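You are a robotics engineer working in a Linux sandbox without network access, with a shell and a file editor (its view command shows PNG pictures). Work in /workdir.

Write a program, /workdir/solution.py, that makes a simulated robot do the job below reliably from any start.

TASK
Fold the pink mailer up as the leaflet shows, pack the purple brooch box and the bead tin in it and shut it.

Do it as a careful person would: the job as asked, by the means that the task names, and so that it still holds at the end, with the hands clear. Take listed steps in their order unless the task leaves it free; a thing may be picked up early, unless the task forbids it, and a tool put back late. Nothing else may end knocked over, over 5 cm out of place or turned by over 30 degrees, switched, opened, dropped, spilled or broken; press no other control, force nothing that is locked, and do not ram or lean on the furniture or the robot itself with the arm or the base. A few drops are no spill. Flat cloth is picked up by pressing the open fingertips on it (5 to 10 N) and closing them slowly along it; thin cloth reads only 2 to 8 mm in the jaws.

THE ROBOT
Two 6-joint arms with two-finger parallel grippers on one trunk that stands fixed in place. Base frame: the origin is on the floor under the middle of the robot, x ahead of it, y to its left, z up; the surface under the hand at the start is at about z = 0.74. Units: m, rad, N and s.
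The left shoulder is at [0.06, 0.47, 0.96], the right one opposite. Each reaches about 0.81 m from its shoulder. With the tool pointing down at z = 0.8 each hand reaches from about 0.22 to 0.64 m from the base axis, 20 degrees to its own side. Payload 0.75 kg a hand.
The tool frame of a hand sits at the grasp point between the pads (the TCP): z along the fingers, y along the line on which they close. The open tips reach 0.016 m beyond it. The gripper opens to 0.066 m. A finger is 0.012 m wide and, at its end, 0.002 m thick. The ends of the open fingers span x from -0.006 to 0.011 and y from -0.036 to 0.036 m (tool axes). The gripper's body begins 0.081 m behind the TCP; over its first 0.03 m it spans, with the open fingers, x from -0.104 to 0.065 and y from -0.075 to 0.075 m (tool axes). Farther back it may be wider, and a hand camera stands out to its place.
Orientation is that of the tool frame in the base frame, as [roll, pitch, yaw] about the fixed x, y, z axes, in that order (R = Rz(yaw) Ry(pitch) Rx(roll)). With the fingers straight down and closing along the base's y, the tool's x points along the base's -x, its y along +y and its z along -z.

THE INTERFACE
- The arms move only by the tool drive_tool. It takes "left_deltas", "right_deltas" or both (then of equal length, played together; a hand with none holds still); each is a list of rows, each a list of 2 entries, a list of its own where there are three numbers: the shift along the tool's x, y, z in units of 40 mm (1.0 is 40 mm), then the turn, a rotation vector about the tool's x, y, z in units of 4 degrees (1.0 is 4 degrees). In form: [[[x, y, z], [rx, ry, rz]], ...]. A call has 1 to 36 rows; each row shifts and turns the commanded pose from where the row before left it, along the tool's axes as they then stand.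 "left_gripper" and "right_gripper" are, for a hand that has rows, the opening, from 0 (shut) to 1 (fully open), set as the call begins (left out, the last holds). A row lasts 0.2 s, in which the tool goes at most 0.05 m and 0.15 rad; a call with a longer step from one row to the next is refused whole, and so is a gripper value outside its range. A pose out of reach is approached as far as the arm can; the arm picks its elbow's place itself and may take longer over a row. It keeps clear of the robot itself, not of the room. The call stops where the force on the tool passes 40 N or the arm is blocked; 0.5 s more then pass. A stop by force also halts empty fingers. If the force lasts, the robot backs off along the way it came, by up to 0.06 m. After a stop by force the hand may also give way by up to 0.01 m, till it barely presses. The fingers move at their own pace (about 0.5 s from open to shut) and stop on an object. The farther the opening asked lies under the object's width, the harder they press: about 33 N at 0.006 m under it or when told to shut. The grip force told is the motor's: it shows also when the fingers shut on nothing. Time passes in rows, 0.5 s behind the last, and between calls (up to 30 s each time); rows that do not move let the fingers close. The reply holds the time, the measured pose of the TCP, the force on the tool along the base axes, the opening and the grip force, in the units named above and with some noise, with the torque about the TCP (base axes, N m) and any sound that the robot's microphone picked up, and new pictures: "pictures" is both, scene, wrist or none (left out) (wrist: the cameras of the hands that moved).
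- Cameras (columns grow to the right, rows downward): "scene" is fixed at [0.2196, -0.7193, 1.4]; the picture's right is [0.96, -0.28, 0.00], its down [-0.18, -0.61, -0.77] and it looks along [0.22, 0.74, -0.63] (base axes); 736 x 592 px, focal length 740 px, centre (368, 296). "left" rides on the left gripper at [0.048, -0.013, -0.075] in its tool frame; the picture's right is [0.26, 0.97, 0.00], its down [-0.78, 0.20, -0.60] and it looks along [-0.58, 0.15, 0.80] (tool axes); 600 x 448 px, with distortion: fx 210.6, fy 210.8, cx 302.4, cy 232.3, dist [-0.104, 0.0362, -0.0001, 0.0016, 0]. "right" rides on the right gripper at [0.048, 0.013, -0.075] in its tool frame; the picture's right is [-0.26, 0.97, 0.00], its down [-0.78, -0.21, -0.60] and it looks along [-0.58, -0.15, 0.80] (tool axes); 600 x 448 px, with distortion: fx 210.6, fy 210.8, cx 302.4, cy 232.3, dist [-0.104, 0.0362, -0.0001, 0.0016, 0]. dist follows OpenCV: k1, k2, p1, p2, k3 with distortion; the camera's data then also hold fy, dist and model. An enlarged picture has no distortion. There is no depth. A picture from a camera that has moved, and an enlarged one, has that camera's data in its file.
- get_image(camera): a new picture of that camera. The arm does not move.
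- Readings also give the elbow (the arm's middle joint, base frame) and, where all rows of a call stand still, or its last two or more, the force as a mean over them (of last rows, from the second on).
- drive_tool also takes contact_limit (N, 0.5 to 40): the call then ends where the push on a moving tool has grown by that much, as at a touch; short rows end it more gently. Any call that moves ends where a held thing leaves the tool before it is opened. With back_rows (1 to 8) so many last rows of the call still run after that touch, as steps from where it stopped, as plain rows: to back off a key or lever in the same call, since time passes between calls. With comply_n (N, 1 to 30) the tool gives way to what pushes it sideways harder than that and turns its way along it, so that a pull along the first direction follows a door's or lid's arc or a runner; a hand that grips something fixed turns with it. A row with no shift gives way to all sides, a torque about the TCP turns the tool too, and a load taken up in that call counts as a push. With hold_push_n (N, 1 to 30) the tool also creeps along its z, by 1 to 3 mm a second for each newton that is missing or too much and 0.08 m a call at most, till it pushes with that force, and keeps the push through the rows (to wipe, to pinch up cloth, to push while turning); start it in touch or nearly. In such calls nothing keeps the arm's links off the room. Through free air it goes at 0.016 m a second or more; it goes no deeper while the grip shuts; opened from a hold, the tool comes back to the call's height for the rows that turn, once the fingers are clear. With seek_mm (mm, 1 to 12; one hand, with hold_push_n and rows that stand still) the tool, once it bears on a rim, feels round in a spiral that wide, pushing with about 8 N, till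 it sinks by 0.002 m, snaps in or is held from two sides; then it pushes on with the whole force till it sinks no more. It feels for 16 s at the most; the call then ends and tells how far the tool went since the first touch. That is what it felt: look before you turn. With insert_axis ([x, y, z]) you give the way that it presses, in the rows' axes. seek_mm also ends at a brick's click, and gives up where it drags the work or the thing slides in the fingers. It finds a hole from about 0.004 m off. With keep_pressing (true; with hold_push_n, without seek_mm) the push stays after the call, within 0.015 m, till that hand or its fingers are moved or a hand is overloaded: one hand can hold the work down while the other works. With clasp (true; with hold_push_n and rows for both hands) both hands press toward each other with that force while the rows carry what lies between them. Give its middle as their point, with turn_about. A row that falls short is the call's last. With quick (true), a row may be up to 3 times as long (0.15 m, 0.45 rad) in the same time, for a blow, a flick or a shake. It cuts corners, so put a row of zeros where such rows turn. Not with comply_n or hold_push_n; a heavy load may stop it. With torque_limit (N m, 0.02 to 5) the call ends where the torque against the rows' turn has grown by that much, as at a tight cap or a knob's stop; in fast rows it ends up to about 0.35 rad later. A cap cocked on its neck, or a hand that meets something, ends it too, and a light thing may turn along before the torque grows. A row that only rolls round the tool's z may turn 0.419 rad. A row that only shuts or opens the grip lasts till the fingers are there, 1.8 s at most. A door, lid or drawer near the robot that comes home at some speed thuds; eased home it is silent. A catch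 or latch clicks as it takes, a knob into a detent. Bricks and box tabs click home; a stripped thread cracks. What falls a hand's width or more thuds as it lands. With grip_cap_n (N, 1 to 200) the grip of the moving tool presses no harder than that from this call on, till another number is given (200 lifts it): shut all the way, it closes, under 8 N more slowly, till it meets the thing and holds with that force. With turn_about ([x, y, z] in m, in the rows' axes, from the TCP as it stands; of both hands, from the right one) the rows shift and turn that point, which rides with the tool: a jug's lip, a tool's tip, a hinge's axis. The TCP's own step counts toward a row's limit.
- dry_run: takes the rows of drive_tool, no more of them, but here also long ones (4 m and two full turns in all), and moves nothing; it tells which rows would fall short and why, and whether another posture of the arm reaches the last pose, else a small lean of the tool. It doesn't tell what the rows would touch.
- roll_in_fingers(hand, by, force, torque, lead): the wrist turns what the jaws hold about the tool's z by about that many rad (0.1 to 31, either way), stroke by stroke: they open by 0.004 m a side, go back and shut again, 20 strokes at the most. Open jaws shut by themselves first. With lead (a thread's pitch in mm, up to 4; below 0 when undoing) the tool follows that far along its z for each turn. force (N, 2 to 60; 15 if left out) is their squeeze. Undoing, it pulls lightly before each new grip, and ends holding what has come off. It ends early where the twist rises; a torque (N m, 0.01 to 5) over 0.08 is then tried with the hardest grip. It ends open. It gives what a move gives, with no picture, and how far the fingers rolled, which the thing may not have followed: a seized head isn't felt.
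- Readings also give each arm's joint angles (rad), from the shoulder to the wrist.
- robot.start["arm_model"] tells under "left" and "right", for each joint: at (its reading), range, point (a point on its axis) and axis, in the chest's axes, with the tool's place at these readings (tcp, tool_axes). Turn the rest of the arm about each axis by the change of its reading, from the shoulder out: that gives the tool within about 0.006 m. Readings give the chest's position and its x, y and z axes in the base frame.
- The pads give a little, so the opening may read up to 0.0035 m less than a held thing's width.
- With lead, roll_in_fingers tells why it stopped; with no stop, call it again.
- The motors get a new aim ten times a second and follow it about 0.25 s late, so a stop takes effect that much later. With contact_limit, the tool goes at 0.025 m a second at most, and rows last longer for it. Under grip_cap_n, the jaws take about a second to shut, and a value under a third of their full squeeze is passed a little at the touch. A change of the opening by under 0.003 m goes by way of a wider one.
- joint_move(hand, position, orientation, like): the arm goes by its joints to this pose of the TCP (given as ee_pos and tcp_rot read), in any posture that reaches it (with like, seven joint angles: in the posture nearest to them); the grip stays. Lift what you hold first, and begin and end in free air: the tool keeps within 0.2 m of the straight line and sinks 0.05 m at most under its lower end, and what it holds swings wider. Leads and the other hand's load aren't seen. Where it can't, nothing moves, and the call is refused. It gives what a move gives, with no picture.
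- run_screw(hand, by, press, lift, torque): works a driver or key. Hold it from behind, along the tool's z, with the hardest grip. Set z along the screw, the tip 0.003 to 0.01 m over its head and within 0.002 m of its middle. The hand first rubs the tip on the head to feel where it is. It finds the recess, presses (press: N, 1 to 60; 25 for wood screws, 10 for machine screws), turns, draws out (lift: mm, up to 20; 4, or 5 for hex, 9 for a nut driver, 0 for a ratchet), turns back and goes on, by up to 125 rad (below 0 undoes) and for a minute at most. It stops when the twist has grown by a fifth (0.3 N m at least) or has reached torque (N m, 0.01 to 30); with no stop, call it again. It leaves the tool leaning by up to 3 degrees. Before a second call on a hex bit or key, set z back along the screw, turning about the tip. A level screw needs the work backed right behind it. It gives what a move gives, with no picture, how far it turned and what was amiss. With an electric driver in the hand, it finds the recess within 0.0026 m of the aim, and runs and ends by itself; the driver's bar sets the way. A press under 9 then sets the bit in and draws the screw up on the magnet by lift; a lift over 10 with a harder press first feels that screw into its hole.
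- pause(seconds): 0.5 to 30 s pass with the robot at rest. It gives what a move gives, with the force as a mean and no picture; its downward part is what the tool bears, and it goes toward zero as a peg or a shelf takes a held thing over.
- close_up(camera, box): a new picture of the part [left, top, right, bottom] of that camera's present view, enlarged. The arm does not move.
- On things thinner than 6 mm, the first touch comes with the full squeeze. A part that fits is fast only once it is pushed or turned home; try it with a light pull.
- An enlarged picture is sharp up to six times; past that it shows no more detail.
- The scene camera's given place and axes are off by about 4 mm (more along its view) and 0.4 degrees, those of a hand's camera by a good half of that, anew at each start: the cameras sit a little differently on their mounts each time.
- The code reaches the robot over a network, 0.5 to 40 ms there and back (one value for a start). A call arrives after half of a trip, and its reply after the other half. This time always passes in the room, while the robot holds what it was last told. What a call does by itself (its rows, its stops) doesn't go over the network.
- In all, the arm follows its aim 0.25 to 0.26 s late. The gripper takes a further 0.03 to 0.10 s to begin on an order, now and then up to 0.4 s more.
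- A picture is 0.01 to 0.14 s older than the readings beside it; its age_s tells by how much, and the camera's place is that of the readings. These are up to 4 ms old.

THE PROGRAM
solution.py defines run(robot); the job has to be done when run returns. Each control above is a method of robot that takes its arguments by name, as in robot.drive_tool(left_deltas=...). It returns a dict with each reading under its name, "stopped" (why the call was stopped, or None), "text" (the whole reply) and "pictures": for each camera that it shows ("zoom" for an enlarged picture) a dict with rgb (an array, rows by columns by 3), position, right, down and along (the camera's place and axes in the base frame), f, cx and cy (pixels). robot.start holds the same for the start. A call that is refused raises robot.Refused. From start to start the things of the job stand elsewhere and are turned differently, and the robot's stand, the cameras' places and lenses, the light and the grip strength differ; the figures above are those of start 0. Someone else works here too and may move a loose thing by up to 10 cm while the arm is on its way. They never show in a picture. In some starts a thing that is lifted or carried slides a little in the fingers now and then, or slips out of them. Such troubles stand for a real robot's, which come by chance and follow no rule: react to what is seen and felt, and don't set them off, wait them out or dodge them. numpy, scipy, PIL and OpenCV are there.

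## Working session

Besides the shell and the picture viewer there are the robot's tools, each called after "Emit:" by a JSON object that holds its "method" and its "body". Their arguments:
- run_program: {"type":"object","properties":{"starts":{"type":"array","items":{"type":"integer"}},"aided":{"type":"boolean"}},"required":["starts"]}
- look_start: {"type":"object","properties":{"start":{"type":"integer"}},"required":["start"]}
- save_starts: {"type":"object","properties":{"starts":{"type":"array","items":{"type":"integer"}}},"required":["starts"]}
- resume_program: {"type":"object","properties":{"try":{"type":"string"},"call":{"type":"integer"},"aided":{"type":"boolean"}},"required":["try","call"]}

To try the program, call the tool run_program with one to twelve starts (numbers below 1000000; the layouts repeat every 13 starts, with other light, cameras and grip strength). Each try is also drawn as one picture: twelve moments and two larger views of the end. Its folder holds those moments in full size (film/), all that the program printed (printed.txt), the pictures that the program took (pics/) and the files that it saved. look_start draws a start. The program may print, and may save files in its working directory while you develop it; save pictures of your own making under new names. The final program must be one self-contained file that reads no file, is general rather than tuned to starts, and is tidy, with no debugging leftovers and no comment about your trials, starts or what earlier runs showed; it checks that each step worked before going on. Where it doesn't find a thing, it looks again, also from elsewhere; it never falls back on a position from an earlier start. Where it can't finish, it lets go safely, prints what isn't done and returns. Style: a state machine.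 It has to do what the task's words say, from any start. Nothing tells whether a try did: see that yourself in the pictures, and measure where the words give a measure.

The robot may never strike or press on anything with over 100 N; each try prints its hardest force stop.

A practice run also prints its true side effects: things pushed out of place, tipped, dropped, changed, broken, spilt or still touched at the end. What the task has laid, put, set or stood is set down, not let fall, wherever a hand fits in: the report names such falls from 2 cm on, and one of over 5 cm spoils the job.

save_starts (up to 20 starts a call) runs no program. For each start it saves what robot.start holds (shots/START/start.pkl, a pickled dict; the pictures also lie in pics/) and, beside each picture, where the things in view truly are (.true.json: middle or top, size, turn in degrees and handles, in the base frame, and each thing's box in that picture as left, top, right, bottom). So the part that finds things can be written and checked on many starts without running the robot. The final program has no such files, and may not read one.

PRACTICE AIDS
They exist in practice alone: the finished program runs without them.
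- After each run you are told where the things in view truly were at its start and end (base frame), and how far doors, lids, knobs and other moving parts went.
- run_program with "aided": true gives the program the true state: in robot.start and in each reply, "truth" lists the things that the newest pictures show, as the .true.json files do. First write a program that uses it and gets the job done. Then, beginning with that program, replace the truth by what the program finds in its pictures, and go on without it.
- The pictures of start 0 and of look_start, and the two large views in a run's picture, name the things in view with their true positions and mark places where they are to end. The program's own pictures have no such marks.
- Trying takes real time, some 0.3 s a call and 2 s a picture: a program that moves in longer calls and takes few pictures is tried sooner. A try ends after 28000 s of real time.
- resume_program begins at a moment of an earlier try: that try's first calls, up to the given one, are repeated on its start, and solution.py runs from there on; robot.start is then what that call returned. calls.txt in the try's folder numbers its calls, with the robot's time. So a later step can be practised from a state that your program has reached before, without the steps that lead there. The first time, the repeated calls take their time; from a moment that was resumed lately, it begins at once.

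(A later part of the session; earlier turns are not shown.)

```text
truly, parts that move: pink mailer left back ear turns from 90 (shut) to 0 (open) degrees: 0 at the start, -40.2 to 143.4 on the way, 89.6 at the end; pink mailer left outer wall turns from 90 (shut) to 0 (open) degrees: 0 at the start, -0.1 to 93.6 on the way, 89.6 at the end; pink mailer left wall top turns from 90 (shut) to 0 (open) degrees: 0 at the start, -0.2 to 94.3 on the way, 93.2 at the end; pink mailer left lid wing turns from 90 (shut) to 0 (open) degrees: 0 at the start, -13.3 to 162.5 on the way, 92.7 at the end; pink mailer left inner wall turns from 90 (shut) to 0 (open) degrees: 0 at the start, -0.1 to 120.2 on the way, 86.1 at the end; pink mailer right front ear turns from 90 (shut) to 0 (open) degrees: -0 at the start, -31.2 to 137.3 on the way, 89.5 at the end; pink mailer back wall turns from 90 (shut) to 0 (open) degrees: -0 at the start, -0 to 151.4 on the way, 91.3 at the end; pink mailer right wall top turns from 90 (shut) to 0 (open) degrees: 0 at the start, -0.2 to 88.9 on the way, 83 at the end
Going to find the blank.
Going to move the things clear of the blank.
Going to bring the mailer into reach.
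Going to raise the back wall.
Going to bend the front wall off the table.
Going to raise the front wall.
Going to fold the ears in.
Going to bring the mailer into reach.
Going to fold the ears in.
Going to fold the ears in.
Going to bend the side flaps off the table.
Going to raise the side flaps.
Going to roll the side walls over the ears.
Going to bend the side flaps off the table.
Going to raise the side flaps.
Going to roll the side walls over the ears.
Going to bring the mailer into reach.
Going to bend the lid's wings.
Going to crease the lid's wings.
Going to crease the lid's wings.
Going to bend the tuck flap.
Going to pack the brooch box and the bead tin.
Going to pack the brooch box and the bead tin.
Going to shut the lid.
The mailer is folded, packed and shut.

start 106: the program ran to its end; ended at 1027 s after 562 calls; force stops 0; side effects: none; picture: runs/082_start106/film.png
truly, at the start (base frame, m): pink mailer middle [0.326, -0.003, 0.741], turned -96.0 degrees; purple brooch box middle [0.48, 0.297, 0.749], turned 43.0 degrees; pink mailer inside top [0.33, -0.004, 0.743], turned -96.0 degrees; bead tin middle [0.533, -0.305, 0.748], turned 106.0 degrees; pink mailer right outer wall middle [0.312, -0.132, 0.741], turned to 0.0 degrees (shut 90.0, open 0.0); pink mailer right wall top middle [0.309, -0.165, 0.741], turned to 0.0 degrees (shut 90.0, open 0.0); pink mailer right back ear middle [0.403, -0.134, 0.741], turned to 0.0 degrees (shut 90.0, open 0.0); pink mailer right inner wall middle [0.306, -0.198, 0.741], turned to 0.0 degrees (shut 90.0, open 0.0); pink mailer right front ear middle [0.223, -0.116, 0.741], turned to -0.0 degrees (shut 90.0, open 0.0); pink mailer back wall middle [0.417, -0.013, 0.741], turned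 to -0.0 degrees (shut 90.0, open 0.0); pink mailer left front ear middle [0.248, 0.128, 0.741], turned to -0.0 degrees (shut 90.0, open 0.0); pink mailer left outer wall middle [0.339, 0.125, 0.741], turned to 0.0 degrees (shut 90.0, open 0.0); pink mailer front wall middle [0.234, 0.006, 0.741], turned to 0.0 degrees (shut 90.0, open 0.0); pink mailer right lid wing middle [0.497, -0.131, 0.741], turned to 0.0 degrees (shut 90.0, open 0.0); pink mailer left wall top middle [0.342, 0.159, 0.741], turned to 0.0 degrees (shut 90.0, open 0.0); pink mailer left inner wall middle [0.346, 0.192, 0.741], turned to 0.0 degrees (shut 90.0, open 0.0)
truly, at the end (base frame, m): pink mailer middle [0.376, 0.003, 0.741], turned -94.0 degrees; pink mailer right wall top middle [0.37, -0.092, 0.803], turned to 78.4 degrees (shut 90.0, open 0.0); pink mailer left wall top middle [0.383, 0.098, 0.802], turned to 90.6 degrees (shut 90.0, open 0.0); pink mailer right front ear middle [0.333, -0.089, 0.773], turned to 89.5 degrees (shut 90.0, open 0.0); pink mailer left front ear middle [0.346, 0.101, 0.773], turned to 89.5 degrees (shut 90.0, open 0.0); pink mailer right lid wing middle [0.37, -0.083, 0.778], turned to 92.1 degrees (shut 90.0, open 0.0); pink mailer left lid wing middle [0.382, 0.09, 0.778], turned to 91.3 degrees (shut 90.0, open 0.0); pink mailer right outer wall middle [0.369, -0.095, 0.772], turned to 89.7 degrees (shut 90.0, open 0.0); pink mailer right inner wall middle [0.37, -0.088, 0.774], turned to 100.8 degrees (shut 90.0, open 0.0); pink mailer left outer wall middle [0.383, 0.102, 0.772], turned to 89.6 degrees (shut 90.0, open 0.0); pink mailer left inner wall middle [0.382, 0.094, 0.772], turned to 88.7 degrees (shut 90.0, open 0.0); pink mailer front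 wall middle [0.312, 0.008, 0.772], turned to 84.9 degrees (shut 90.0, open 0.0); pink mailer lid middle [0.376, 0.003, 0.8], turned to 90.9 degrees (shut 90.0, open 0.0); pink mailer tuck flap middle [0.317, 0.007, 0.771], turned to 88.5 degrees (shut 90.0, open 0.0); pink mailer back wall middle [0.437, -0.001, 0.772], turned to 91.3 degrees (shut 90.0, open 0.0)
truly, parts that move: pink mailer right outer wall turns from 90 (shut) to 0 (open) degrees: 0 at the start, -0.1 to 91.5 on the way, 89.7 at the end; pink mailer right wall top turns from 90 (shut) to 0 (open) degrees: 0 at the start, -0.2 to 87.8 on the way, 78.4 at the end; pink mailer right back ear turns from 90 (shut) to 0 (open) degrees: 0 at the start, -40.6 to 146.1 on the way, 89.6 at the end; pink mailer right inner wall turns from 90 (shut) to 0 (open) degrees: 0 at the start, 0 to 109.5 on the way, 100.8 at the end; pink mailer right front ear turns from 90 (shut) to 0 (open) degrees: -0 at the start, -33.2 to 138.4 on the way, 89.5 at the end; pink mailer back wall turns from 90 (shut) to 0 (open) degrees: -0 at the start, -0 to 151.5 on the way, 91.3 at the end; pink mailer left front ear turns from 90 (shut) to 0 (open) degrees: -0 at the start, -33.2 to 142.5 on the way, 89.5 at the end; pink mailer left outer wall turns from 90 (shut) to 0 (open) degrees: 0 at the start, -0.1 to 92.8 on the way, 89.6 at the end
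Going to find the blank.
Going to move the things clear of the blank.
Going to move the things clear of the blank.
Going to bring the mailer into reach.
Going to raise the back wall.
Going to bend the front wall off the table.
Going to raise the front wall.
Going to fold the ears in.
Going to fold the ears in.
Going to bend the side flaps off the table.
Going to raise the side flaps.
Going to roll the side walls over the ears.
Going to bend the side flaps off the table.
Going to raise the side flaps.
Going to roll the side walls over the ears.
Going to bring the mailer into reach.
Going to bend the lid's wings.
Going to crease the lid's wings.
Going to crease the lid's wings.
Going to bend the tuck flap.
Going to pack the brooch box and the bead tin.
Going to pack the brooch box and the bead tin.
Going to shut the lid.
The mailer is folded, packed and shut.

start 107: the program ran to its end; ended at 1107 s after 629 calls; force stops 1, the hardest at 40 N; side effects: none; picture: runs/082_start107/film.png
truly, at the start (base frame, m): pink mailer middle [0.298, 0.054, 0.741], turned -85.0 degrees; purple brooch box middle [0.242, 0.352, 0.749], turned -39.0 degrees; pink mailer inside top [0.302, 0.055, 0.743], turned -85.0 degrees; bead tin middle [0.284, -0.28, 0.748], turned 73.0 degrees; pink mailer left back ear middle [0.378, 0.184, 0.741], turned to 0.0 degrees (shut 90.0, open 0.0); pink mailer left outer wall middle [0.287, 0.183, 0.741], turned to 0.0 degrees (shut 90.0, open 0.0); pink mailer left wall top middle [0.284, 0.216, 0.741], turned to 0.0 degrees (shut 90.0, open 0.0); pink mailer left inner wall middle [0.281, 0.25, 0.741], turned to 0.0 degrees (shut 90.0, open 0.0); pink mailer left lid wing middle [0.471, 0.18, 0.741], turned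 to 0.0 degrees (shut 90.0, open 0.0); pink mailer back wall middle [0.39, 0.062, 0.741], turned to -0.0 degrees (shut 90.0, open 0.0); pink mailer left front ear middle [0.197, 0.168, 0.741], turned to -0.0 degrees (shut 90.0, open 0.0); pink mailer lid middle [0.48, 0.071, 0.741], turned to -0.0 degrees (shut 90.0, open 0.0); pink mailer front wall middle [0.207, 0.046, 0.741], turned to 0.0 degrees (shut 90.0, open 0.0); pink mailer right outer wall middle [0.31, -0.074, 0.741], turned to 0.0 degrees (shut 90.0, open 0.0); pink mailer right wall top middle [0.313, -0.108, 0.741], turned to 0.0 degrees (shut 90.0, open 0.0); pink mailer right front ear middle [0.219, -0.076, 0.741], turned to -0.0 degrees (shut 90.0, open 0.0)
truly, at the end (base frame, m): pink mailer middle [0.371, 0.008, 0.741], turned -91.0 degrees; pink mailer right wall top middle [0.369, -0.087, 0.803], turned to 83.3 degrees (shut 90.0, open 0.0); pink mailer left wall top middle [0.374, 0.103, 0.803], turned to 89.8 degrees (shut 90.0, open 0.0); pink mailer right front ear middle [0.332, -0.086, 0.773], turned to 89.5 degrees (shut 90.0, open 0.0); pink mailer left front ear middle [0.337, 0.104, 0.773], turned to 89.5 degrees (shut 90.0, open 0.0); pink mailer right lid wing middle [0.369, -0.078, 0.778], turned to 91.6 degrees (shut 90.0, open 0.0); pink mailer right outer wall middle [0.369, -0.091, 0.772], turned to 89.6 degrees (shut 90.0, open 0.0); pink mailer right inner wall middle [0.369, -0.083, 0.773], turned to 96.0 degrees (shut 90.0, open 0.0); pink mailer left lid wing middle [0.373, 0.094, 0.778], turned to 91.6 degrees (shut 90.0, open 0.0); pink mailer left outer wall middle [0.374, 0.106, 0.772], turned to 89.5 degrees (shut 90.0, open 0.0); pink mailer left inner wall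 middle [0.374, 0.099, 0.773], turned to 89.5 degrees (shut 90.0, open 0.0); pink mailer front wall middle [0.307, 0.01, 0.772], turned to 84.7 degrees (shut 90.0, open 0.0); pink mailer lid middle [0.372, 0.008, 0.8], turned to 90.9 degrees (shut 90.0, open 0.0); pink mailer tuck flap middle [0.312, 0.009, 0.771], turned to 88.5 degrees (shut 90.0, open 0.0); pink mailer back wall middle [0.432, 0.007, 0.772], turned to 91.2 degrees (shut 90.0, open 0.0)
truly, parts that move: pink mailer left back ear turns from 90 (shut) to 0 (open) degrees: 0 at the start, -23.9 to 145.1 on the way, 89.6 at the end; pink mailer left outer wall turns from 90 (shut) to 0 (open) degrees: 0 at the start, -0.1 to 94.5 on the way, 89.5 at the end; pink mailer left wall top turns from 90 (shut) to 0 (open) degrees: 0 at the start, -0.1 to 90.8 on the way, 89.8 at the end; pink mailer left inner wall turns from 90 (shut) to 0 (open) degrees: 0 at the start, 0 to 121.8 on the way, 89.5 at the end; pink mailer left lid wing turns from 90 (shut) to 0 (open) degrees: 0 at the start, -10.1 to 159.9 on the way, 91.6 at the end; pink mailer back wall turns from 90 (shut) to 0 (open) degrees: -0 at the start, -0.1 to 146.4 on the way, 91.2 at the end; pink mailer left front ear turns from 90 (shut) to 0 (open) degrees: -0 at the start, -16.9 to 135.9 on the way, 89.5 at the end; pink mailer lid turns from 90 (shut) to 0 (open) degrees: -0 at the start, -7.6 to 91 on the way, 90.9 at the end
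Going to find the blank.
Going to move the things clear of the blank.
Going to move the things clear of the blank.
Going to bring the mailer into reach.
Going to raise the back wall.
Going to bend the front wall off the table.
Going to raise the front wall.
Going to fold the ears in.
Going to fold the ears in.
Going to bend the side flaps off the table.
Going to raise the side flaps.
Going to roll the side walls over the ears.
Trying to roll the side walls over the ears: stopped in row 6 (right hand): the force on the tool passed its limit at 40 N (the readings are from after the stop); the commanded pose is now the measured one.
Going to bring the mailer into reach.
Going to roll the side walls over the ears.
Going to bend the side flaps off the table.
Going to raise the side flaps.
Going to roll the side walls over the ears.
Going to bring the mailer into reach.
Going to bend the lid's wings.
Going to crease the lid's wings.
Going to crease the lid's wings.
Going to bend the tuck flap.
Going to pack the brooch box and the bead tin.
Going to pack the brooch box and the bead tin.
Trying to pack the brooch box and the bead tin: the bead tin is not square between the jaws.
Going to pack the brooch box and the bead tin.
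Going to shut the lid.
The mailer is folded, packed and shut.

start 108: the program ran to its end; ended at 1020 s after 564 calls; force stops 0; side effects: none; picture: runs/082_start108/film.png
truly, at the start (base frame, m): pink mailer middle [0.295, 0.099, 0.741], turned -100.0 degrees; purple brooch box middle [0.475, 0.299, 0.749], turned -45.0 degrees; pink mailer inside top [0.299, 0.098, 0.743], turned -100.0 degrees; bead tin middle [0.43, -0.227, 0.748], turned 126.0 degrees; pink mailer right back ear middle [0.364, -0.037, 0.741], turned to 0.0 degrees (shut 90.0, open 0.0); pink mailer left inner wall middle [0.328, 0.292, 0.741], turned to 0.0 degrees (shut 90.0, open 0.0); pink mailer right wall top middle [0.268, -0.062, 0.741], turned to 0.0 degrees (shut 90.0, open 0.0); pink mailer right inner wall middle [0.262, -0.094, 0.741], turned to 0.0 degrees (shut 90.0, open 0.0); pink mailer right outer wall middle [0.274, -0.028, 0.741], turned to 0.0 degrees (shut 90.0, open 0.0); pink mailer left back ear middle [0.405, 0.204, 0.741], turned to 0.0 degrees (shut 90.0, open 0.0); pink mailer left wall top middle [0.323, 0.259, 0.741], turned to 0.0 degrees (shut 90.0, open 0.0); pink mailer right lid wing middle [0.458, -0.04, 0.741], turned to 0.0 degrees (shut 90.0, open 0.0); pink mailer left lid wing middle [0.495, 0.176, 0.741], turned to 0.0 degrees (shut 90.0, open 0.0); pink mailer left outer wall middle [0.317, 0.226, 0.741], turned to 0.0 degrees (shut 90.0, open 0.0); pink mailer back wall middle [0.386, 0.083, 0.741], turned to -0.0 degrees (shut 90.0, open 0.0); pink mailer right front ear middle [0.185, -0.006, 0.741], turned to -0.0 degrees (shut 90.0, open 0.0)
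truly, at the end (base frame, m): pink mailer middle [0.386, -0.003, 0.741], turned -90.0 degrees; pink mailer right wall top middle [0.386, -0.098, 0.803], turned to 85.5 degrees (shut 90.0, open 0.0); pink mailer left wall top middle [0.385, 0.093, 0.803], turned to 90.1 degrees (shut 90.0, open 0.0); pink mailer right front ear middle [0.349, -0.098, 0.773], turned to 89.5 degrees (shut 90.0, open 0.0); pink mailer left front ear middle [0.348, 0.092, 0.773], turned to 89.5 degrees (shut 90.0, open 0.0); pink mailer right lid wing middle [0.388, -0.09, 0.778], turned to 89.0 degrees (shut 90.0, open 0.0); pink mailer left lid wing middle [0.387, 0.083, 0.778], turned to 92.2 degrees (shut 90.0, open 0.0); pink mailer right outer wall middle [0.386, -0.101, 0.772], turned to 89.5 degrees (shut 90.0, open 0.0); pink mailer left outer wall middle [0.385, 0.096, 0.772], turned to 89.5 degrees (shut 90.0, open 0.0); pink mailer right inner wall middle [0.386, -0.094, 0.773], turned to 93.8 degrees (shut 90.0, open 0.0); pink mailer left inner wall middle [0.385, 0.089, 0.772], turned to 89.2 degrees (shut 90.0, open 0.0); pink mailer front wall middle [0.321, -0.003, 0.772], turned to 84.6 degrees (shut 90.0, open 0.0); pink mailer tuck flap middle [0.328, -0.003, 0.771], turned to 86.6 degrees (shut 90.0, open 0.0); pink mailer lid middle [0.388, -0.003, 0.8], turned to 92.7 degrees (shut 90.0, open 0.0); pink mailer back wall middle [0.448, -0.002, 0.772], turned to 89.5 degrees (shut 90.0, open 0.0)
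truly, parts that move: pink mailer right back ear turns from 90 (shut) to 0 (open) degrees: 0 at the start, -18.6 to 144.7 on the way, 89.5 at the end; pink mailer left inner wall turns from 90 (shut) to 0 (open) degrees: 0 at the start, 0 to 121.9 on the way, 89.2 at the end; pink mailer right wall top turns from 90 (shut) to 0 (open) degrees: 0 at the start, 0 to 88.3 on the way, 85.5 at the end; pink mailer right inner wall turns from 90 (shut) to 0 (open) degrees: 0 at the start, 0 to 108.1 on the way, 93.8 at the end; pink mailer right outer wall turns from 90 (shut) to 0 (open) degrees: 0 at the start, -0.1 to 91.5 on the way, 89.5 at the end; pink mailer left back ear turns from 90 (shut) to 0 (open) degrees: 0 at the start, -18.6 to 142.4 on the way, 89.5 at the end; pink mailer left wall top turns from 90 (shut) to 0 (open) degrees: 0 at the start, -0.1 to 91.2 on the way, 90.1 at the end; pink mailer right lid wing turns from 90 (shut) to 0 (open) degrees: 0 at the start, 0 to 158.7 on the way, 89 at the end
Going to find the blank.
Going to move the things clear of the blank.
Trying to move the things clear of the blank: the brooch box is not square between the jaws.
Going to move the things clear of the blank.
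Going to bring the mailer into reach.
Going to raise the back wall.
Going to bend the front wall off the table.
Going to raise the front wall.
Going to fold the ears in.
Going to fold the ears in.
Going to bend the side flaps off the table.
Going to raise the side flaps.
Going to roll the side walls over the ears.
Going to bend the side flaps off the table.
Going to raise the side flaps.
Going to roll the side walls over the ears.
Going to bring the mailer into reach.
Going to bend the lid's wings.
Going to crease the lid's wings.
Going to crease the lid's wings.
Going to bend the tuck flap.
Going to pack the brooch box and the bead tin.
Going to pack the brooch box and the bead tin.
Going to shut the lid.
The mailer is folded, packed and shut.

start 109: the program ran to its end; ended at 1037 s after 563 calls; force stops 0; side effects: none; picture: runs/082_start109/film.png
truly, at the start (base frame, m): pink mailer middle [0.307, 0.044, 0.741], turned -128.0 degrees; purple brooch box middle [0.346, 0.316, 0.749], turned -139.0 degrees; pink mailer inside top [0.31, 0.042, 0.743], turned -128.0 degrees; bead tin middle [0.498, -0.255, 0.748], turned 172.0 degrees; pink mailer right back ear middle [0.304, -0.108, 0.741], turned to 0.0 degrees (shut 90.0, open 0.0); pink mailer right lid wing middle [0.385, -0.155, 0.741], turned to 0.0 degrees (shut 90.0, open 0.0); pink mailer back wall middle [0.38, -0.012, 0.741], turned to -0.0 degrees (shut 90.0, open 0.0); pink mailer lid middle [0.451, -0.067, 0.741], turned to -0.0 degrees (shut 90.0, open 0.0); pink mailer right outer wall middle [0.228, -0.058, 0.741], turned to 0.0 degrees (shut 90.0, open 0.0); pink mailer right wall top middle [0.207, -0.085, 0.741], turned to 0.0 degrees (shut 90.0, open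 0.0); pink mailer right inner wall middle [0.187, -0.111, 0.741], turned to 0.0 degrees (shut 90.0, open 0.0); pink mailer tuck flap middle [0.52, -0.12, 0.741], turned to -0.0 degrees (shut 90.0, open 0.0); pink mailer left front ear middle [0.31, 0.196, 0.741], turned to -0.0 degrees (shut 90.0, open 0.0); pink mailer right front ear middle [0.16, 0.003, 0.741], turned to -0.0 degrees (shut 90.0, open 0.0); pink mailer left outer wall middle [0.386, 0.146, 0.741], turned to 0.0 degrees (shut 90.0, open 0.0); pink mailer left lid wing middle [0.519, 0.019, 0.741], turned to 0.0 degrees (shut 90.0, open 0.0)
truly, at the end (base frame, m): pink mailer middle [0.38, 0.002, 0.741], turned -92.0 degrees; pink mailer right wall top middle [0.377, -0.093, 0.803], turned to 84.0 degrees (shut 90.0, open 0.0); pink mailer left wall top middle [0.383, 0.097, 0.802], turned to 91.9 degrees (shut 90.0, open 0.0); pink mailer right front ear middle [0.34, -0.092, 0.773], turned to 89.5 degrees (shut 90.0, open 0.0); pink mailer left front ear middle [0.346, 0.098, 0.773], turned to 89.5 degrees (shut 90.0, open 0.0); pink mailer right lid wing middle [0.377, -0.084, 0.778], turned to 92.0 degrees (shut 90.0, open 0.0); pink mailer left lid wing middle [0.383, 0.088, 0.778], turned to 91.8 degrees (shut 90.0, open 0.0); pink mailer right outer wall middle [0.377, -0.096, 0.772], turned to 89.6 degrees (shut 90.0, open 0.0); pink mailer left outer wall middle [0.383, 0.101, 0.772], turned to 89.5 degrees (shut 90.0, open 0.0); pink mailer right inner wall middle [0.377, -0.089, 0.773], turned to 95.3 degrees (shut 90.0, open 0.0); pink mailer left inner wall middle [0.383, 0.093, 0.772], turned to 87.4 degrees (shut 90.0, open 0.0); pink mailer front wall middle [0.316, 0.004, 0.772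], turned to 85.0 degrees (shut 90.0, open 0.0); pink mailer lid middle [0.38, 0.002, 0.8], turned to 90.9 degrees (shut 90.0, open 0.0); pink mailer tuck flap middle [0.321, 0.004, 0.771], turned to 88.5 degrees (shut 90.0, open 0.0); pink mailer back wall middle [0.441, 0.0, 0.772], turned to 91.3 degrees (shut 90.0, open 0.0)
truly, parts that move: pink mailer right back ear turns from 90 (shut) to 0 (open) degrees: 0 at the start, -24.5 to 144.8 on the way, 89.6 at the end; pink mailer right lid wing turns from 90 (shut) to 0 (open) degrees: 0 at the start, 0 to 160 on the way, 92 at the end; pink mailer back wall turns from 90 (shut) to 0 (open) degrees: -0 at the start, -0.1 to 146.7 on the way, 91.3 at the end; pink mailer lid turns from 90 (shut) to 0 (open) degrees: -0 at the start, -7.3 to 91 on the way, 90.9 at the end; pink mailer right outer wall turns from 90 (shut) to 0 (open) degrees: 0 at the start, -0.1 to 91.4 on the way, 89.6 at the end; pink mailer right wall top turns from 90 (shut) to 0 (open) degrees: 0 at the start, 0 to 89.2 on the way, 84 at the end; pink mailer right inner wall turns from 90 (shut) to 0 (open) degrees: 0 at the start, -0.1 to 108.7 on the way, 95.3 at the end; pink mailer tuck flap turns from 90 (shut) to 0 (open) degrees: -0 at the start, -0 to 117.4 on the way, 88.5 at the end
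Going to find the blank.
Going to move the things clear of the blank.
Going to move the things clear of the blank.
Going to bring the mailer into reach.
Going to raise the back wall.
Going to bend the front wall off the table.
Going to raise the front wall.
Going to fold the ears in.
Going to fold the ears in.
Going to bend the side flaps off the table.
Going to raise the side flaps.
Going to roll the side walls over the ears.
Going to bend the side flaps off the table.
Going to raise the side flaps.
Going to roll the side walls over the ears.
Going to bring the mailer into reach.
Going to bend the lid's wings.
Going to crease the lid's wings.
Going to crease the lid's wings.
Going to bend the tuck flap.
Going to pack the brooch box and the bead tin.
Going to pack the brooch box and the bead tin.
Going to shut the lid.
The mailer is folded, packed and shut.

start 110: the program ran to its end; ended at 1001 s after 543 calls; force stops 0; side effects: none; picture: runs/082_start110/film.png
truly, at the start (base frame, m): pink mailer middle [0.29, 0.059, 0.741], turned -68.0 degrees; purple brooch box middle [0.451, 0.473, 0.749], turned -35.0 degrees; pink mailer inside top [0.294, 0.06, 0.743], turned -68.0 degrees; bead tin middle [0.528, -0.284, 0.748], turned -44.0 degrees; pink mailer left back ear middle [0.329, 0.206, 0.741], turned to 0.0 degrees (shut 90.0, open 0.0); pink mailer left lid wing middle [0.42, 0.228, 0.741], turned to 0.0 degrees (shut 90.0, open 0.0); pink mailer left outer wall middle [0.242, 0.179, 0.741], turned to 0.0 degrees (shut 90.0, open 0.0); pink mailer left wall top middle [0.23, 0.21, 0.741], turned to 0.0 degrees (shut 90.0, open 0.0); pink mailer left inner wall middle [0.217, 0.241, 0.741], turned to 0.0 degrees (shut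 90.0, open 0.0); pink mailer back wall middle [0.376, 0.093, 0.741], turned to -0.0 degrees (shut 90.0, open 0.0); pink mailer right front ear middle [0.251, -0.088, 0.741], turned to -0.0 degrees (shut 90.0, open 0.0); pink mailer right outer wall middle [0.338, -0.061, 0.741], turned to 0.0 degrees (shut 90.0, open 0.0); pink mailer lid middle [0.459, 0.126, 0.741], turned to -0.0 degrees (shut 90.0, open 0.0); pink mailer right wall top middle [0.35, -0.093, 0.741], turned to 0.0 degrees (shut 90.0, open 0.0); pink mailer right inner wall middle [0.362, -0.124, 0.741], turned to 0.0 degrees (shut 90.0, open 0.0); pink mailer front wall middle [0.205, 0.025, 0.741], turned to 0.0 degrees (shut 90.0, open 0.0)
truly, at the end (base frame, m): pink mailer middle [0.374, 0.001, 0.741], turned -93.0 degrees; pink mailer left wall top middle [0.378, 0.096, 0.803], turned to 88.0 degrees (shut 90.0, open 0.0); pink mailer right wall top middle [0.37, -0.094, 0.803], turned to 84.2 degrees (shut 90.0, open 0.0); pink mailer left front ear middle [0.341, 0.098, 0.773], turned to 89.5 degrees (shut 90.0, open 0.0); pink mailer right front ear middle [0.333, -0.093, 0.773], turned to 89.5 degrees (shut 90.0, open 0.0); pink mailer left lid wing middle [0.378, 0.088, 0.778], turned to 90.1 degrees (shut 90.0, open 0.0); pink mailer right lid wing middle [0.37, -0.085, 0.778], turned to 92.6 degrees (shut 90.0, open 0.0); pink mailer left outer wall middle [0.379, 0.099, 0.772], turned to 89.5 degrees (shut 90.0, open 0.0); pink mailer right outer wall middle [0.37, -0.098, 0.772], turned to 89.6 degrees (shut 90.0, open 0.0); pink mailer left inner wall middle [0.378, 0.092, 0.773], turned to 91.3 degrees (shut 90.0, open 0.0); pink mailer right inner wall middle [0.37, -0.09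, 0.773], turned to 95.1 degrees (shut 90.0, open 0.0); pink mailer front wall middle [0.31, 0.004, 0.772], turned to 84.5 degrees (shut 90.0, open 0.0); pink mailer lid middle [0.375, 0.001, 0.8], turned to 91.2 degrees (shut 90.0, open 0.0); pink mailer tuck flap middle [0.315, 0.003, 0.771], turned to 88.3 degrees (shut 90.0, open 0.0); pink mailer back wall middle [0.435, -0.002, 0.772], turned to 91.0 degrees (shut 90.0, open 0.0)
truly, parts that move: pink mailer left back ear turns from 90 (shut) to 0 (open) degrees: 0 at the start, -43.1 to 142.2 on the way, 89.5 at the end; pink mailer left lid wing turns from 90 (shut) to 0 (open) degrees: 0 at the start, -12.9 to 157.4 on the way, 90.1 at the end; pink mailer left outer wall turns from 90 (shut) to 0 (open) degrees: 0 at the start, -0.1 to 92.9 on the way, 89.5 at the end; pink mailer left wall top turns from 90 (shut) to 0 (open) degrees: 0 at the start, -0.1 to 89.2 on the way, 88 at the end; pink mailer left inner wall turns from 90 (shut) to 0 (open) degrees: 0 at the start, -0.1 to 117.7 on the way, 91.3 at the end; pink mailer back wall turns from 90 (shut) to 0 (open) degrees: -0 at the start, -0 to 152.2 on the way, 91 at the end; pink mailer right front ear turns from 90 (shut) to 0 (open) degrees: -0 at the start, -37.7 to 140.2 on the way, 89.5 at the end; pink mailer right outer wall turns from 90 (shut) to 0 (open) degrees: 0 at the start, -0.1 to 91.3 on the way, 89.6 at the end
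Going to find the blank.
Going to move the things clear of the blank.
Going to bring the mailer into reach.
Going to raise the back wall.
Going to bend the front wall off the table.
Going to raise the front wall.
Going to fold the ears in.
Going to fold the ears in.
Going to bend the side flaps off the table.
Going to raise the side flaps.
Going to roll the side walls over the ears.
Going to bend the side flaps off the table.
Going to raise the side flaps.
Going to roll the side walls over the ears.
Going to bring the mailer into reach.
Going to bend the lid's wings.
Going to crease the lid's wings.
Going to crease the lid's wings.
Going to bend the tuck flap.
Going to pack the brooch box and the bead tin.
Going to pack the brooch box and the bead tin.
Going to shut the lid.
The mailer is folded, packed and shut.

start 111: the program ran to its end; ended at 979 s after 544 calls; force stops 0; side effects: none; picture: runs/082_start111/film.png
truly, at the start (base frame, m): pink mailer middle [0.296, 0.024, 0.741], turned -61.0 degrees; purple brooch box middle [0.365, 0.389, 0.749], turned 16.0 degrees; pink mailer inside top [0.299, 0.026, 0.743], turned -61.0 degrees; bead tin middle [0.531, -0.259, 0.748], turned 104.0 degrees; pink mailer right inner wall middle [0.391, -0.147, 0.741], turned to 0.0 degrees (shut 90.0, open 0.0); pink mailer right wall top middle [0.375, -0.118, 0.741], turned to 0.0 degrees (shut 90.0, open 0.0); pink mailer right outer wall middle [0.359, -0.089, 0.741], turned to 0.0 degrees (shut 90.0, open 0.0); pink mailer right front ear middle [0.276, -0.127, 0.741], turned to -0.0 degrees (shut 90.0, open 0.0); pink mailer right back ear middle [0.435, -0.039, 0.741], turned to 0.0 degrees (shut 90.0, open 0.0); pink mailer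 left lid wing middle [0.403, 0.209, 0.741], turned to 0.0 degrees (shut 90.0, open 0.0); pink mailer left back ear middle [0.316, 0.175, 0.741], turned to 0.0 degrees (shut 90.0, open 0.0); pink mailer right lid wing middle [0.51, 0.017, 0.741], turned to 0.0 degrees (shut 90.0, open 0.0); pink mailer front wall middle [0.216, -0.021, 0.741], turned to 0.0 degrees (shut 90.0, open 0.0); pink mailer back wall middle [0.376, 0.069, 0.741], turned to -0.0 degrees (shut 90.0, open 0.0); pink mailer lid middle [0.455, 0.113, 0.741], turned to -0.0 degrees (shut 90.0, open 0.0); pink mailer tuck flap middle [0.531, 0.155, 0.741], turned to -0.0 degrees (shut 90.0, open 0.0)
truly, at the end (base frame, m): pink mailer middle [0.382, -0.005, 0.741], turned -93.0 degrees; pink mailer left wall top middle [0.386, 0.09, 0.803], turned to 78.1 degrees (shut 90.0, open 0.0); pink mailer right wall top middle [0.377, -0.1, 0.803], turned to 84.1 degrees (shut 90.0, open 0.0); pink mailer right front ear middle [0.34, -0.098, 0.773], turned to 89.5 degrees (shut 90.0, open 0.0); pink mailer left front ear middle [0.349, 0.092, 0.773], turned to 89.5 degrees (shut 90.0, open 0.0); pink mailer left lid wing middle [0.386, 0.082, 0.778], turned to 90.2 degrees (shut 90.0, open 0.0); pink mailer right lid wing middle [0.378, -0.091, 0.778], turned to 92.2 degrees (shut 90.0, open 0.0); pink mailer left outer wall middle [0.386, 0.094, 0.772], turned to 89.7 degrees (shut 90.0, open 0.0); pink mailer left inner wall middle [0.386, 0.087, 0.774], turned to 101.1 degrees (shut 90.0, open 0.0); pink mailer right outer wall middle [0.377, -0.103, 0.772], turned to 89.6 degrees (shut 90.0, open 0.0); pink mailer right inner wall middle [0.377, -0.096, 0.773], turned to 95.2 degrees (shut 90.0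, open 0.0); pink mailer front wall middle [0.317, -0.002, 0.772], turned to 84.3 degrees (shut 90.0, open 0.0); pink mailer lid middle [0.382, -0.005, 0.8], turned to 91.0 degrees (shut 90.0, open 0.0); pink mailer tuck flap middle [0.323, -0.002, 0.771], turned to 88.5 degrees (shut 90.0, open 0.0); pink mailer back wall middle [0.442, -0.008, 0.772], turned to 91.2 degrees (shut 90.0, open 0.0)
truly, parts that move: pink mailer right inner wall turns from 90 (shut) to 0 (open) degrees: 0 at the start, 0 to 107.9 on the way, 95.2 at the end; pink mailer right wall top turns from 90 (shut) to 0 (open) degrees: 0 at the start, -0.1 to 88.6 on the way, 84.1 at the end; pink mailer right outer wall turns from 90 (shut) to 0 (open) degrees: 0 at the start, -0.1 to 91.5 on the way, 89.6 at the end; pink mailer right front ear turns from 90 (shut) to 0 (open) degrees: -0 at the start, -38.3 to 141.4 on the way, 89.5 at the end; pink mailer right back ear turns from 90 (shut) to 0 (open) degrees: 0 at the start, -35.2 to 141.7 on the way, 89.6 at the end; pink mailer left lid wing turns from 90 (shut) to 0 (open) degrees: 0 at the start, -11.8 to 157.8 on the way, 90.2 at the end; pink mailer left back ear turns from 90 (shut) to 0 (open) degrees: 0 at the start, -35.2 to 139.1 on the way, 89.6 at the end; pink mailer right lid wing turns from 90 (shut) to 0 (open) degrees: 0 at the start, 0 to 161.9 on the way, 92.2 at the end
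Going to find the blank.
Going to move the things clear of the blank.
Going to bring the mailer into reach.
Going to raise the back wall.
Going to bend the front wall off the table.
Going to raise the front wall.
Going to fold the ears in.
Going to fold the ears in.
Going to bend the side flaps off the table.
Going to raise the side flaps.
Going to roll the side walls over the ears.
Going to bend the side flaps off the table.
Going to raise the side flaps.
Going to roll the side walls over the ears.
Going to bring the mailer into reach.
Going to bend the lid's wings.
Going to crease the lid's wings.
Going to crease the lid's wings.
Going to bend the tuck flap.
Going to pack the brooch box and the bead tin.
Going to pack the brooch box and the bead tin.
Going to shut the lid.
The mailer is folded, packed and shut.

start 112: the program ran to its end; ended at 998 s after 556 calls; force stops 0; side effects: none; picture: runs/082_start112/film.png
truly, at the start (base frame, m): pink mailer middle [0.347, 0.129, 0.741], turned -94.0 degrees; purple brooch box middle [0.312, 0.414, 0.749], turned -3.0 degrees; pink mailer inside top [0.351, 0.129, 0.743], turned -94.0 degrees; bead tin middle [0.401, -0.297, 0.748], turned 77.0 degrees; pink mailer right inner wall middle [0.335, -0.067, 0.741], turned to 0.0 degrees (shut 90.0, open 0.0); pink mailer right wall top middle [0.337, -0.034, 0.741], turned to 0.0 degrees (shut 90.0, open 0.0); pink mailer right front ear middle [0.249, 0.012, 0.741], turned to -0.0 degrees (shut 90.0, open 0.0); pink mailer right outer wall middle [0.339, 0.0, 0.741], turned to 0.0 degrees (shut 90.0, open 0.0); pink mailer left inner wall middle [0.36, 0.325, 0.741], turned to 0.0 degrees (shut 90.0, open 0.0); pink mailer left wall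 top middle [0.358, 0.291, 0.741], turned to 0.0 degrees (shut 90.0, open 0.0); pink mailer left back ear middle [0.446, 0.245, 0.741], turned to 0.0 degrees (shut 90.0, open 0.0); pink mailer left outer wall middle [0.356, 0.258, 0.741], turned to 0.0 degrees (shut 90.0, open 0.0); pink mailer right back ear middle [0.43, 0.001, 0.741], turned to 0.0 degrees (shut 90.0, open 0.0); pink mailer left lid wing middle [0.538, 0.227, 0.741], turned to 0.0 degrees (shut 90.0, open 0.0); pink mailer front wall middle [0.256, 0.135, 0.741], turned to 0.0 degrees (shut 90.0, open 0.0); pink mailer left front ear middle [0.265, 0.257, 0.741], turned to -0.0 degrees (shut 90.0, open 0.0)
truly, at the end (base frame, m): pink mailer middle [0.382, -0.003, 0.741], turned -92.0 degrees; pink mailer right wall top middle [0.378, -0.098, 0.803], turned to 85.8 degrees (shut 90.0, open 0.0); pink mailer left wall top middle [0.385, 0.093, 0.803], turned to 89.6 degrees (shut 90.0, open 0.0); pink mailer right front ear middle [0.342, -0.096, 0.773], turned to 89.5 degrees (shut 90.0, open 0.0); pink mailer left front ear middle [0.348, 0.094, 0.773], turned to 89.5 degrees (shut 90.0, open 0.0); pink mailer right lid wing middle [0.379, -0.09, 0.778], turned to 89.9 degrees (shut 90.0, open 0.0); pink mailer right outer wall middle [0.378, -0.101, 0.772], turned to 89.6 degrees (shut 90.0, open 0.0); pink mailer right inner wall middle [0.379, -0.094, 0.773], turned to 93.5 degrees (shut 90.0, open 0.0); pink mailer left lid wing middle [0.385, 0.084, 0.778], turned to 91.7 degrees (shut 90.0, open 0.0); pink mailer left outer wall middle [0.385, 0.096, 0.772], turned to 89.5 degrees (shut 90.0, open 0.0); pink mailer left inner wall middle [0.385, 0.089, 0.773], turned to 89.7 degrees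 (shut 90.0, open 0.0); pink mailer front wall middle [0.317, 0.0, 0.772], turned to 84.7 degrees (shut 90.0, open 0.0); pink mailer lid middle [0.382, -0.003, 0.8], turned to 90.9 degrees (shut 90.0, open 0.0); pink mailer tuck flap middle [0.323, -0.001, 0.771], turned to 88.5 degrees (shut 90.0, open 0.0); pink mailer back wall middle [0.442, -0.005, 0.772], turned to 91.3 degrees (shut 90.0, open 0.0)
truly, parts that move: pink mailer right inner wall turns from 90 (shut) to 0 (open) degrees: 0 at the start, 0 to 109 on the way, 93.5 at the end; pink mailer right wall top turns from 90 (shut) to 0 (open) degrees: 0 at the start, 0 to 88.8 on the way, 85.8 at the end; pink mailer right front ear turns from 90 (shut) to 0 (open) degrees: -0 at the start, -32 to 138.6 on the way, 89.5 at the end; pink mailer right outer wall turns from 90 (shut) to 0 (open) degrees: 0 at the start, -0.1 to 91.4 on the way, 89.6 at the end; pink mailer left inner wall turns from 90 (shut) to 0 (open) degrees: 0 at the start, 0 to 121.4 on the way, 89.7 at the end; pink mailer left wall top turns from 90 (shut) to 0 (open) degrees: 0 at the start, -0.2 to 90.6 on the way, 89.6 at the end; pink mailer left back ear turns from 90 (shut) to 0 (open) degrees: 0 at the start, -43.2 to 142.9 on the way, 89.6 at the end; pink mailer left outer wall turns from 90 (shut) to 0 (open) degrees: 0 at the start, -0.2 to 93.3 on the way, 89.5 at the end
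Going to find the blank.
Going to move the things clear of the blank.
Going to move the things clear of the blank.
Going to bring the mailer into reach.
Going to raise the back wall.
Going to bend the front wall off the table.
Going to raise the front wall.
Going to fold the ears in.
Going to fold the ears in.
Going to bend the side flaps off the table.
Going to raise the side flaps.
Going to roll the side walls over the ears.
Going to bend the side flaps off the table.
Going to raise the side flaps.
Going to roll the side walls over the ears.
Going to bring the mailer into reach.
Going to bend the lid's wings.
Going to crease the lid's wings.
Going to crease the lid's wings.
Going to bend the tuck flap.
Going to pack the brooch box and the bead tin.
Going to pack the brooch box and the bead tin.
Going to shut the lid.
The mailer is folded, packed and shut.
```

```bash
cd /workdir; cmp solution.py final_v1.py && echo same; ls runs | tail -15; ls runs/082_start101; ls runs/082_start101/pics | tail -20; for s in 101 102 103 104 105 106 107 108 109 110 111 112; do echo "== $s"; cat runs/082_start$s/printed.txt | head -40; done
```

```text
same
081_start36
081_start38
081_start8
082_start101
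082_start102
082_start103
082_start104
082_start105
082_start106
082_start107
082_start108
082_start109
082_start110
082_start111
082_start112
calls.txt
film
film.png
pics
printed.txt
solution.py
575_left.json
575_left.png
576_right.json
576_right.png
579_left.json
579_left.png
580_right.json
580_right.png
581_zoom.json
581_zoom.png
604_left.json
604_left.png
605_right.json
605_right.png
608_left.json
608_left.png
609_right.json
609_right.png
610_zoom.json
610_zoom.png
== 101
Going to find the blank.
Going to move the things clear of the blank.
Going to bring the mailer into reach.
Going to bring the mailer into reach.
Going to raise the back wall.
Going to bend the front wall off the table.
Going to raise the front wall.
Going to fold the ears in.
Going to fold the ears in.
Going to bend the side flaps off the table.
Going to raise the side flaps.
Going to roll the side walls over the ears.
Going to bend the side flaps off the table.
Going to raise the side flaps.
Going to roll the side walls over the ears.
Going to bring the mailer into reach.
Going to bend the lid's wings.
Going to crease the lid's wings.
Going to crease the lid's wings.
Going to bend the tuck flap.
Going to pack the brooch box and the bead tin.
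Going to pack the brooch box and the bead tin.
Going to shut the lid.
The mailer is folded, packed and shut.
== 102
Going to find the blank.
Going to move the things clear of the blank.
Going to bring the mailer into reach.
Going to raise the back wall.
Going to bend the front wall off the table.
Going to raise the front wall.
Going to fold the ears in.
Going to fold the ears in.
Going to bend the side flaps off the table.
Going to raise the side flaps.
Going to roll the side walls over the ears.
Going to bring the mailer into reach.
Going to roll the side walls over the ears.
Going to bend the side flaps off the table.
Going to raise the side flaps.
Going to roll the side walls over the ears.
Going to bring the mailer into reach.
Going to bend the lid's wings.
Going to crease the lid's wings.
Going to crease the lid's wings.
Going to bend the tuck flap.
Going to pack the brooch box and the bead tin.
Going to pack the brooch box and the bead tin.
Going to shut the lid.
The mailer is folded, packed and shut.
== 103
Going to find the blank.
Going to move the things clear of the blank.
Going to move the things clear of the blank.
Going to bring the mailer into reach.
Going to raise the back wall.
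Going to bend the front wall off the table.
Going to raise the front wall.
Going to fold the ears in.
Going to fold the ears in.
Going to bend the side flaps off the table.
Going to raise the side flaps.
Going to roll the side walls over the ears.
Going to bend the side flaps off the table.
Going to raise the side flaps.
Going to roll the side walls over the ears.
Going to bring the mailer into reach.
Going to bend the lid's wings.
Going to crease the lid's wings.
Going to crease the lid's wings.
Going to bend the tuck flap.
Going to pack the brooch box and the bead tin.
Going to pack the brooch box and the bead tin.
Going to shut the lid.
The mailer is folded, packed and shut.
== 104
Going to find the blank.
Going to move the things clear of the blank.
Going to move the things clear of the blank.
Going to bring the mailer into reach.
Going to bring the mailer into reach.
Going to raise the back wall.
Going to bend the front wall off the table.
Going to raise the front wall.
Going to fold the ears in.
Going to fold the ears in.
Going to bend the side flaps off the table.
Going to raise the side flaps.
Going to roll the side walls over the ears.
Going to bend the side flaps off the table.
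Going to raise the side flaps.
Going to roll the side walls over the ears.
Going to bring the mailer into reach.
Going to bend the lid's wings.
Going to crease the lid's wings.
Going to crease the lid's wings.
Going to bend the tuck flap.
Going to pack the brooch box and the bead tin.
Going to pack the brooch box and the bead tin.
Going to shut the lid.
The mailer is folded, packed and shut.
== 105
Going to find the blank.
Going to move the things clear of the blank.
Going to bring the mailer into reach.
Going to raise the back wall.
Going to bend the front wall off the table.
Going to raise the front wall.
Going to fold the ears in.
Going to bring the mailer into reach.
Going to fold the ears in.
Going to fold the ears in.
Going to bend the side flaps off the table.
Going to raise the side flaps.
Going to roll the side walls over the ears.
Going to bend the side flaps off the table.
Going to raise the side flaps.
Going to roll the side walls over the ears.
Going to bring the mailer into reach.
Going to bend the lid's wings.
Going to crease the lid's wings.
Going to crease the lid's wings.
Going to bend the tuck flap.
Going to pack the brooch box and the bead tin.
Going to pack the brooch box and the bead tin.
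Going to shut the lid.
The mailer is folded, packed and shut.
== 106
Going to find the blank.
Going to move the things clear of the blank.
Going to move the things clear of the blank.
Going to bring the mailer into reach.
Going to raise the back wall.
Going to bend the front wall off the table.
Going to raise the front wall.
Going to fold the ears in.
Going to fold the ears in.
Going to bend the side flaps off the table.
Going to raise the side flaps.
Going to roll the side walls over the ears.
Going to bend the side flaps off the table.
Going to raise the side flaps.
Going to roll the side walls over the ears.
Going to bring the mailer into reach.
Going to bend the lid's wings.
Going to crease the lid's wings.
Going to crease the lid's wings.
Going to bend the tuck flap.
Going to pack the brooch box and the bead tin.
Going to pack the brooch box and the bead tin.
Going to shut the lid.
The mailer is folded, packed and shut.
== 107
Going to find the blank.
Going to move the things clear of the blank.
Going to move the things clear of the blank.
Going to bring the mailer into reach.
Going to raise the back wall.
Going to bend the front wall off the table.
Going to raise the front wall.
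Going to fold the ears in.
Going to fold the ears in.
Going to bend the side flaps off the table.
Going to raise the side flaps.
Going to roll the side walls over the ears.
Trying to roll the side walls over the ears: stopped in row 6 (right hand): the force on the tool passed its limit at 40 N (the readings are from after the stop); the commanded pose is now the measured one.
Going to bring the mailer into reach.
Going to roll the side walls over the ears.
Going to bend the side flaps off the table.
Going to raise the side flaps.
Going to roll the side walls over the ears.
Going to bring the mailer into reach.
Going to bend the lid's wings.
Going to crease the lid's wings.
Going to crease the lid's wings.
Going to bend the tuck flap.
Going to pack the brooch box and the bead tin.
Going to pack the brooch box and the bead tin.
Trying to pack the brooch box and the bead tin: the bead tin is not square between the jaws.
Going to pack the brooch box and the bead tin.
Going to shut the lid.
The mailer is folded, packed and shut.
== 108
Going to find the blank.
Going to move the things clear of the blank.
Trying to move the things clear of the blank: the brooch box is not square between the jaws.
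Going to move the things clear of the blank.
Going to bring the mailer into reach.
Going to raise the back wall.
Going to bend the front wall off the table.
Going to raise the front wall.
Going to fold the ears in.
Going to fold the ears in.
Going to bend the side flaps off the table.
Going to raise the side flaps.
Going to roll the side walls over the ears.
Going to bend the side flaps off the table.
Going to raise the side flaps.
Going to roll the side walls over the ears.
Going to bring the mailer into reach.
Going to bend the lid's wings.
Going to crease the lid's wings.
Going to crease the lid's wings.
Going to bend the tuck flap.
Going to pack the brooch box and the bead tin.
Going to pack the brooch box and the bead tin.
Going to shut the lid.
The mailer is folded, packed and shut.
== 109
Going to find the blank.
Going to move the things clear of the blank.
Going to move the things clear of the blank.
Going to bring the mailer into reach.
Going to raise the back wall.
Going to bend the front wall off the table.
Going to raise the front wall.
Going to fold the ears in.
Going to fold the ears in.
Going to bend the side flaps off the table.
Going to raise the side flaps.
Going to roll the side walls over the ears.
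Going to bend the side flaps off the table.
Going to raise the side flaps.
Going to roll the side walls over the ears.
Going to bring the mailer into reach.
Going to bend the lid's wings.
Going to crease the lid's wings.
Going to crease the lid's wings.
Going to bend the tuck flap.
Going to pack the brooch box and the bead tin.
Going to pack the brooch box and the bead tin.
Going to shut the lid.
The mailer is folded, packed and shut.
== 110
Going to find the blank.
Going to move the things clear of the blank.
Going to bring the mailer into reach.
Going to raise the back wall.
Going to bend the front wall off the table.
Going to raise the front wall.
Going to fold the ears in.
Going to fold the ears in.
Going to bend the side flaps off the table.
Going to raise the side flaps.
Going to roll the side walls over the ears.
Going to bend the side flaps off the table.
Going to raise the side flaps.
Going to roll the side walls over the ears.
Going to bring the mailer into reach.
Going to bend the lid's wings.
Going to crease the lid's wings.
Going to crease the lid's wings.
Going to bend the tuck flap.
Going to pack the brooch box and the bead tin.
Going to pack the brooch box and the bead tin.
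Going to shut the lid.
The mailer is folded, packed and shut.
== 111
Going to find the blank.
Going to move the things clear of the blank.
Going to bring the mailer into reach.
Going to raise the back wall.
Going to bend the front wall off the table.
Going to raise the front wall.
Going to fold the ears in.
Going to fold the ears in.
Going to bend the side flaps off the table.
Going to raise the side flaps.
Going to roll the side walls over the ears.
Going to bend the side flaps off the table.
Going to raise the side flaps.
Going to roll the side walls over the ears.
Going to bring the mailer into reach.
Going to bend the lid's wings.
Going to crease the lid's wings.
Going to crease the lid's wings.
Going to bend the tuck flap.
Going to pack the brooch box and the bead tin.
Going to pack the brooch box and the bead tin.
Going to shut the lid.
The mailer is folded, packed and shut.
== 112
Going to find the blank.
Going to move the things clear of the blank.
Going to move the things clear of the blank.
Going to bring the mailer into reach.
Going to raise the back wall.
Going to bend the front wall off the table.
Going to raise the front wall.
Going to fold the ears in.
Going to fold the ears in.
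Going to bend the side flaps off the table.
Going to raise the side flaps.
Going to roll the side walls over the ears.
Going to bend the side flaps off the table.
Going to raise the side flaps.
Going to roll the side walls over the ears.
Going to bring the mailer into reach.
Going to bend the lid's wings.
Going to crease the lid's wings.
Going to crease the lid's wings.
Going to bend the tuck flap.
Going to pack the brooch box and the bead tin.
Going to pack the brooch box and the bead tin.
Going to shut the lid.
The mailer is folded, packed and shut.
```

```bash
cd /workdir; for s in 101 102 103 104 105 106 107 108 109 110 111 112; do echo "== $s: $(grep -ci click runs/082_start$s/calls.txt) clicks"; grep -i -E "click|thud|crack" runs/082_start$s/calls.txt | cut -c1-200 | head -8; done; head -5 runs/082_start101/calls.txt | cut -c1-300; ls runs/082_start101/film
```

```text
== 101: 0 clicks
== 102: 0 clicks
== 103: 0 clicks
== 104: 0 clicks
== 105: 0 clicks
== 106: 0 clicks
== 107: 0 clicks
== 108: 0 clicks
== 109: 0 clicks
== 110: 0 clicks
== 111: 0 clicks
== 112: 0 clicks
1 0.8 s joint_move
2 1.6 s joint_move
3 8.4 s drive_tool
4 8.4 s get_image
5 8.4 s get_image
00_0s.png
01_49s.png
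02_84s.png
03_118s.png
04_176s.png
05_245s.png
06_349s.png
07_483s.png
08_666s.png
09_779s.png
10_914s.png
11_1017s.png
```

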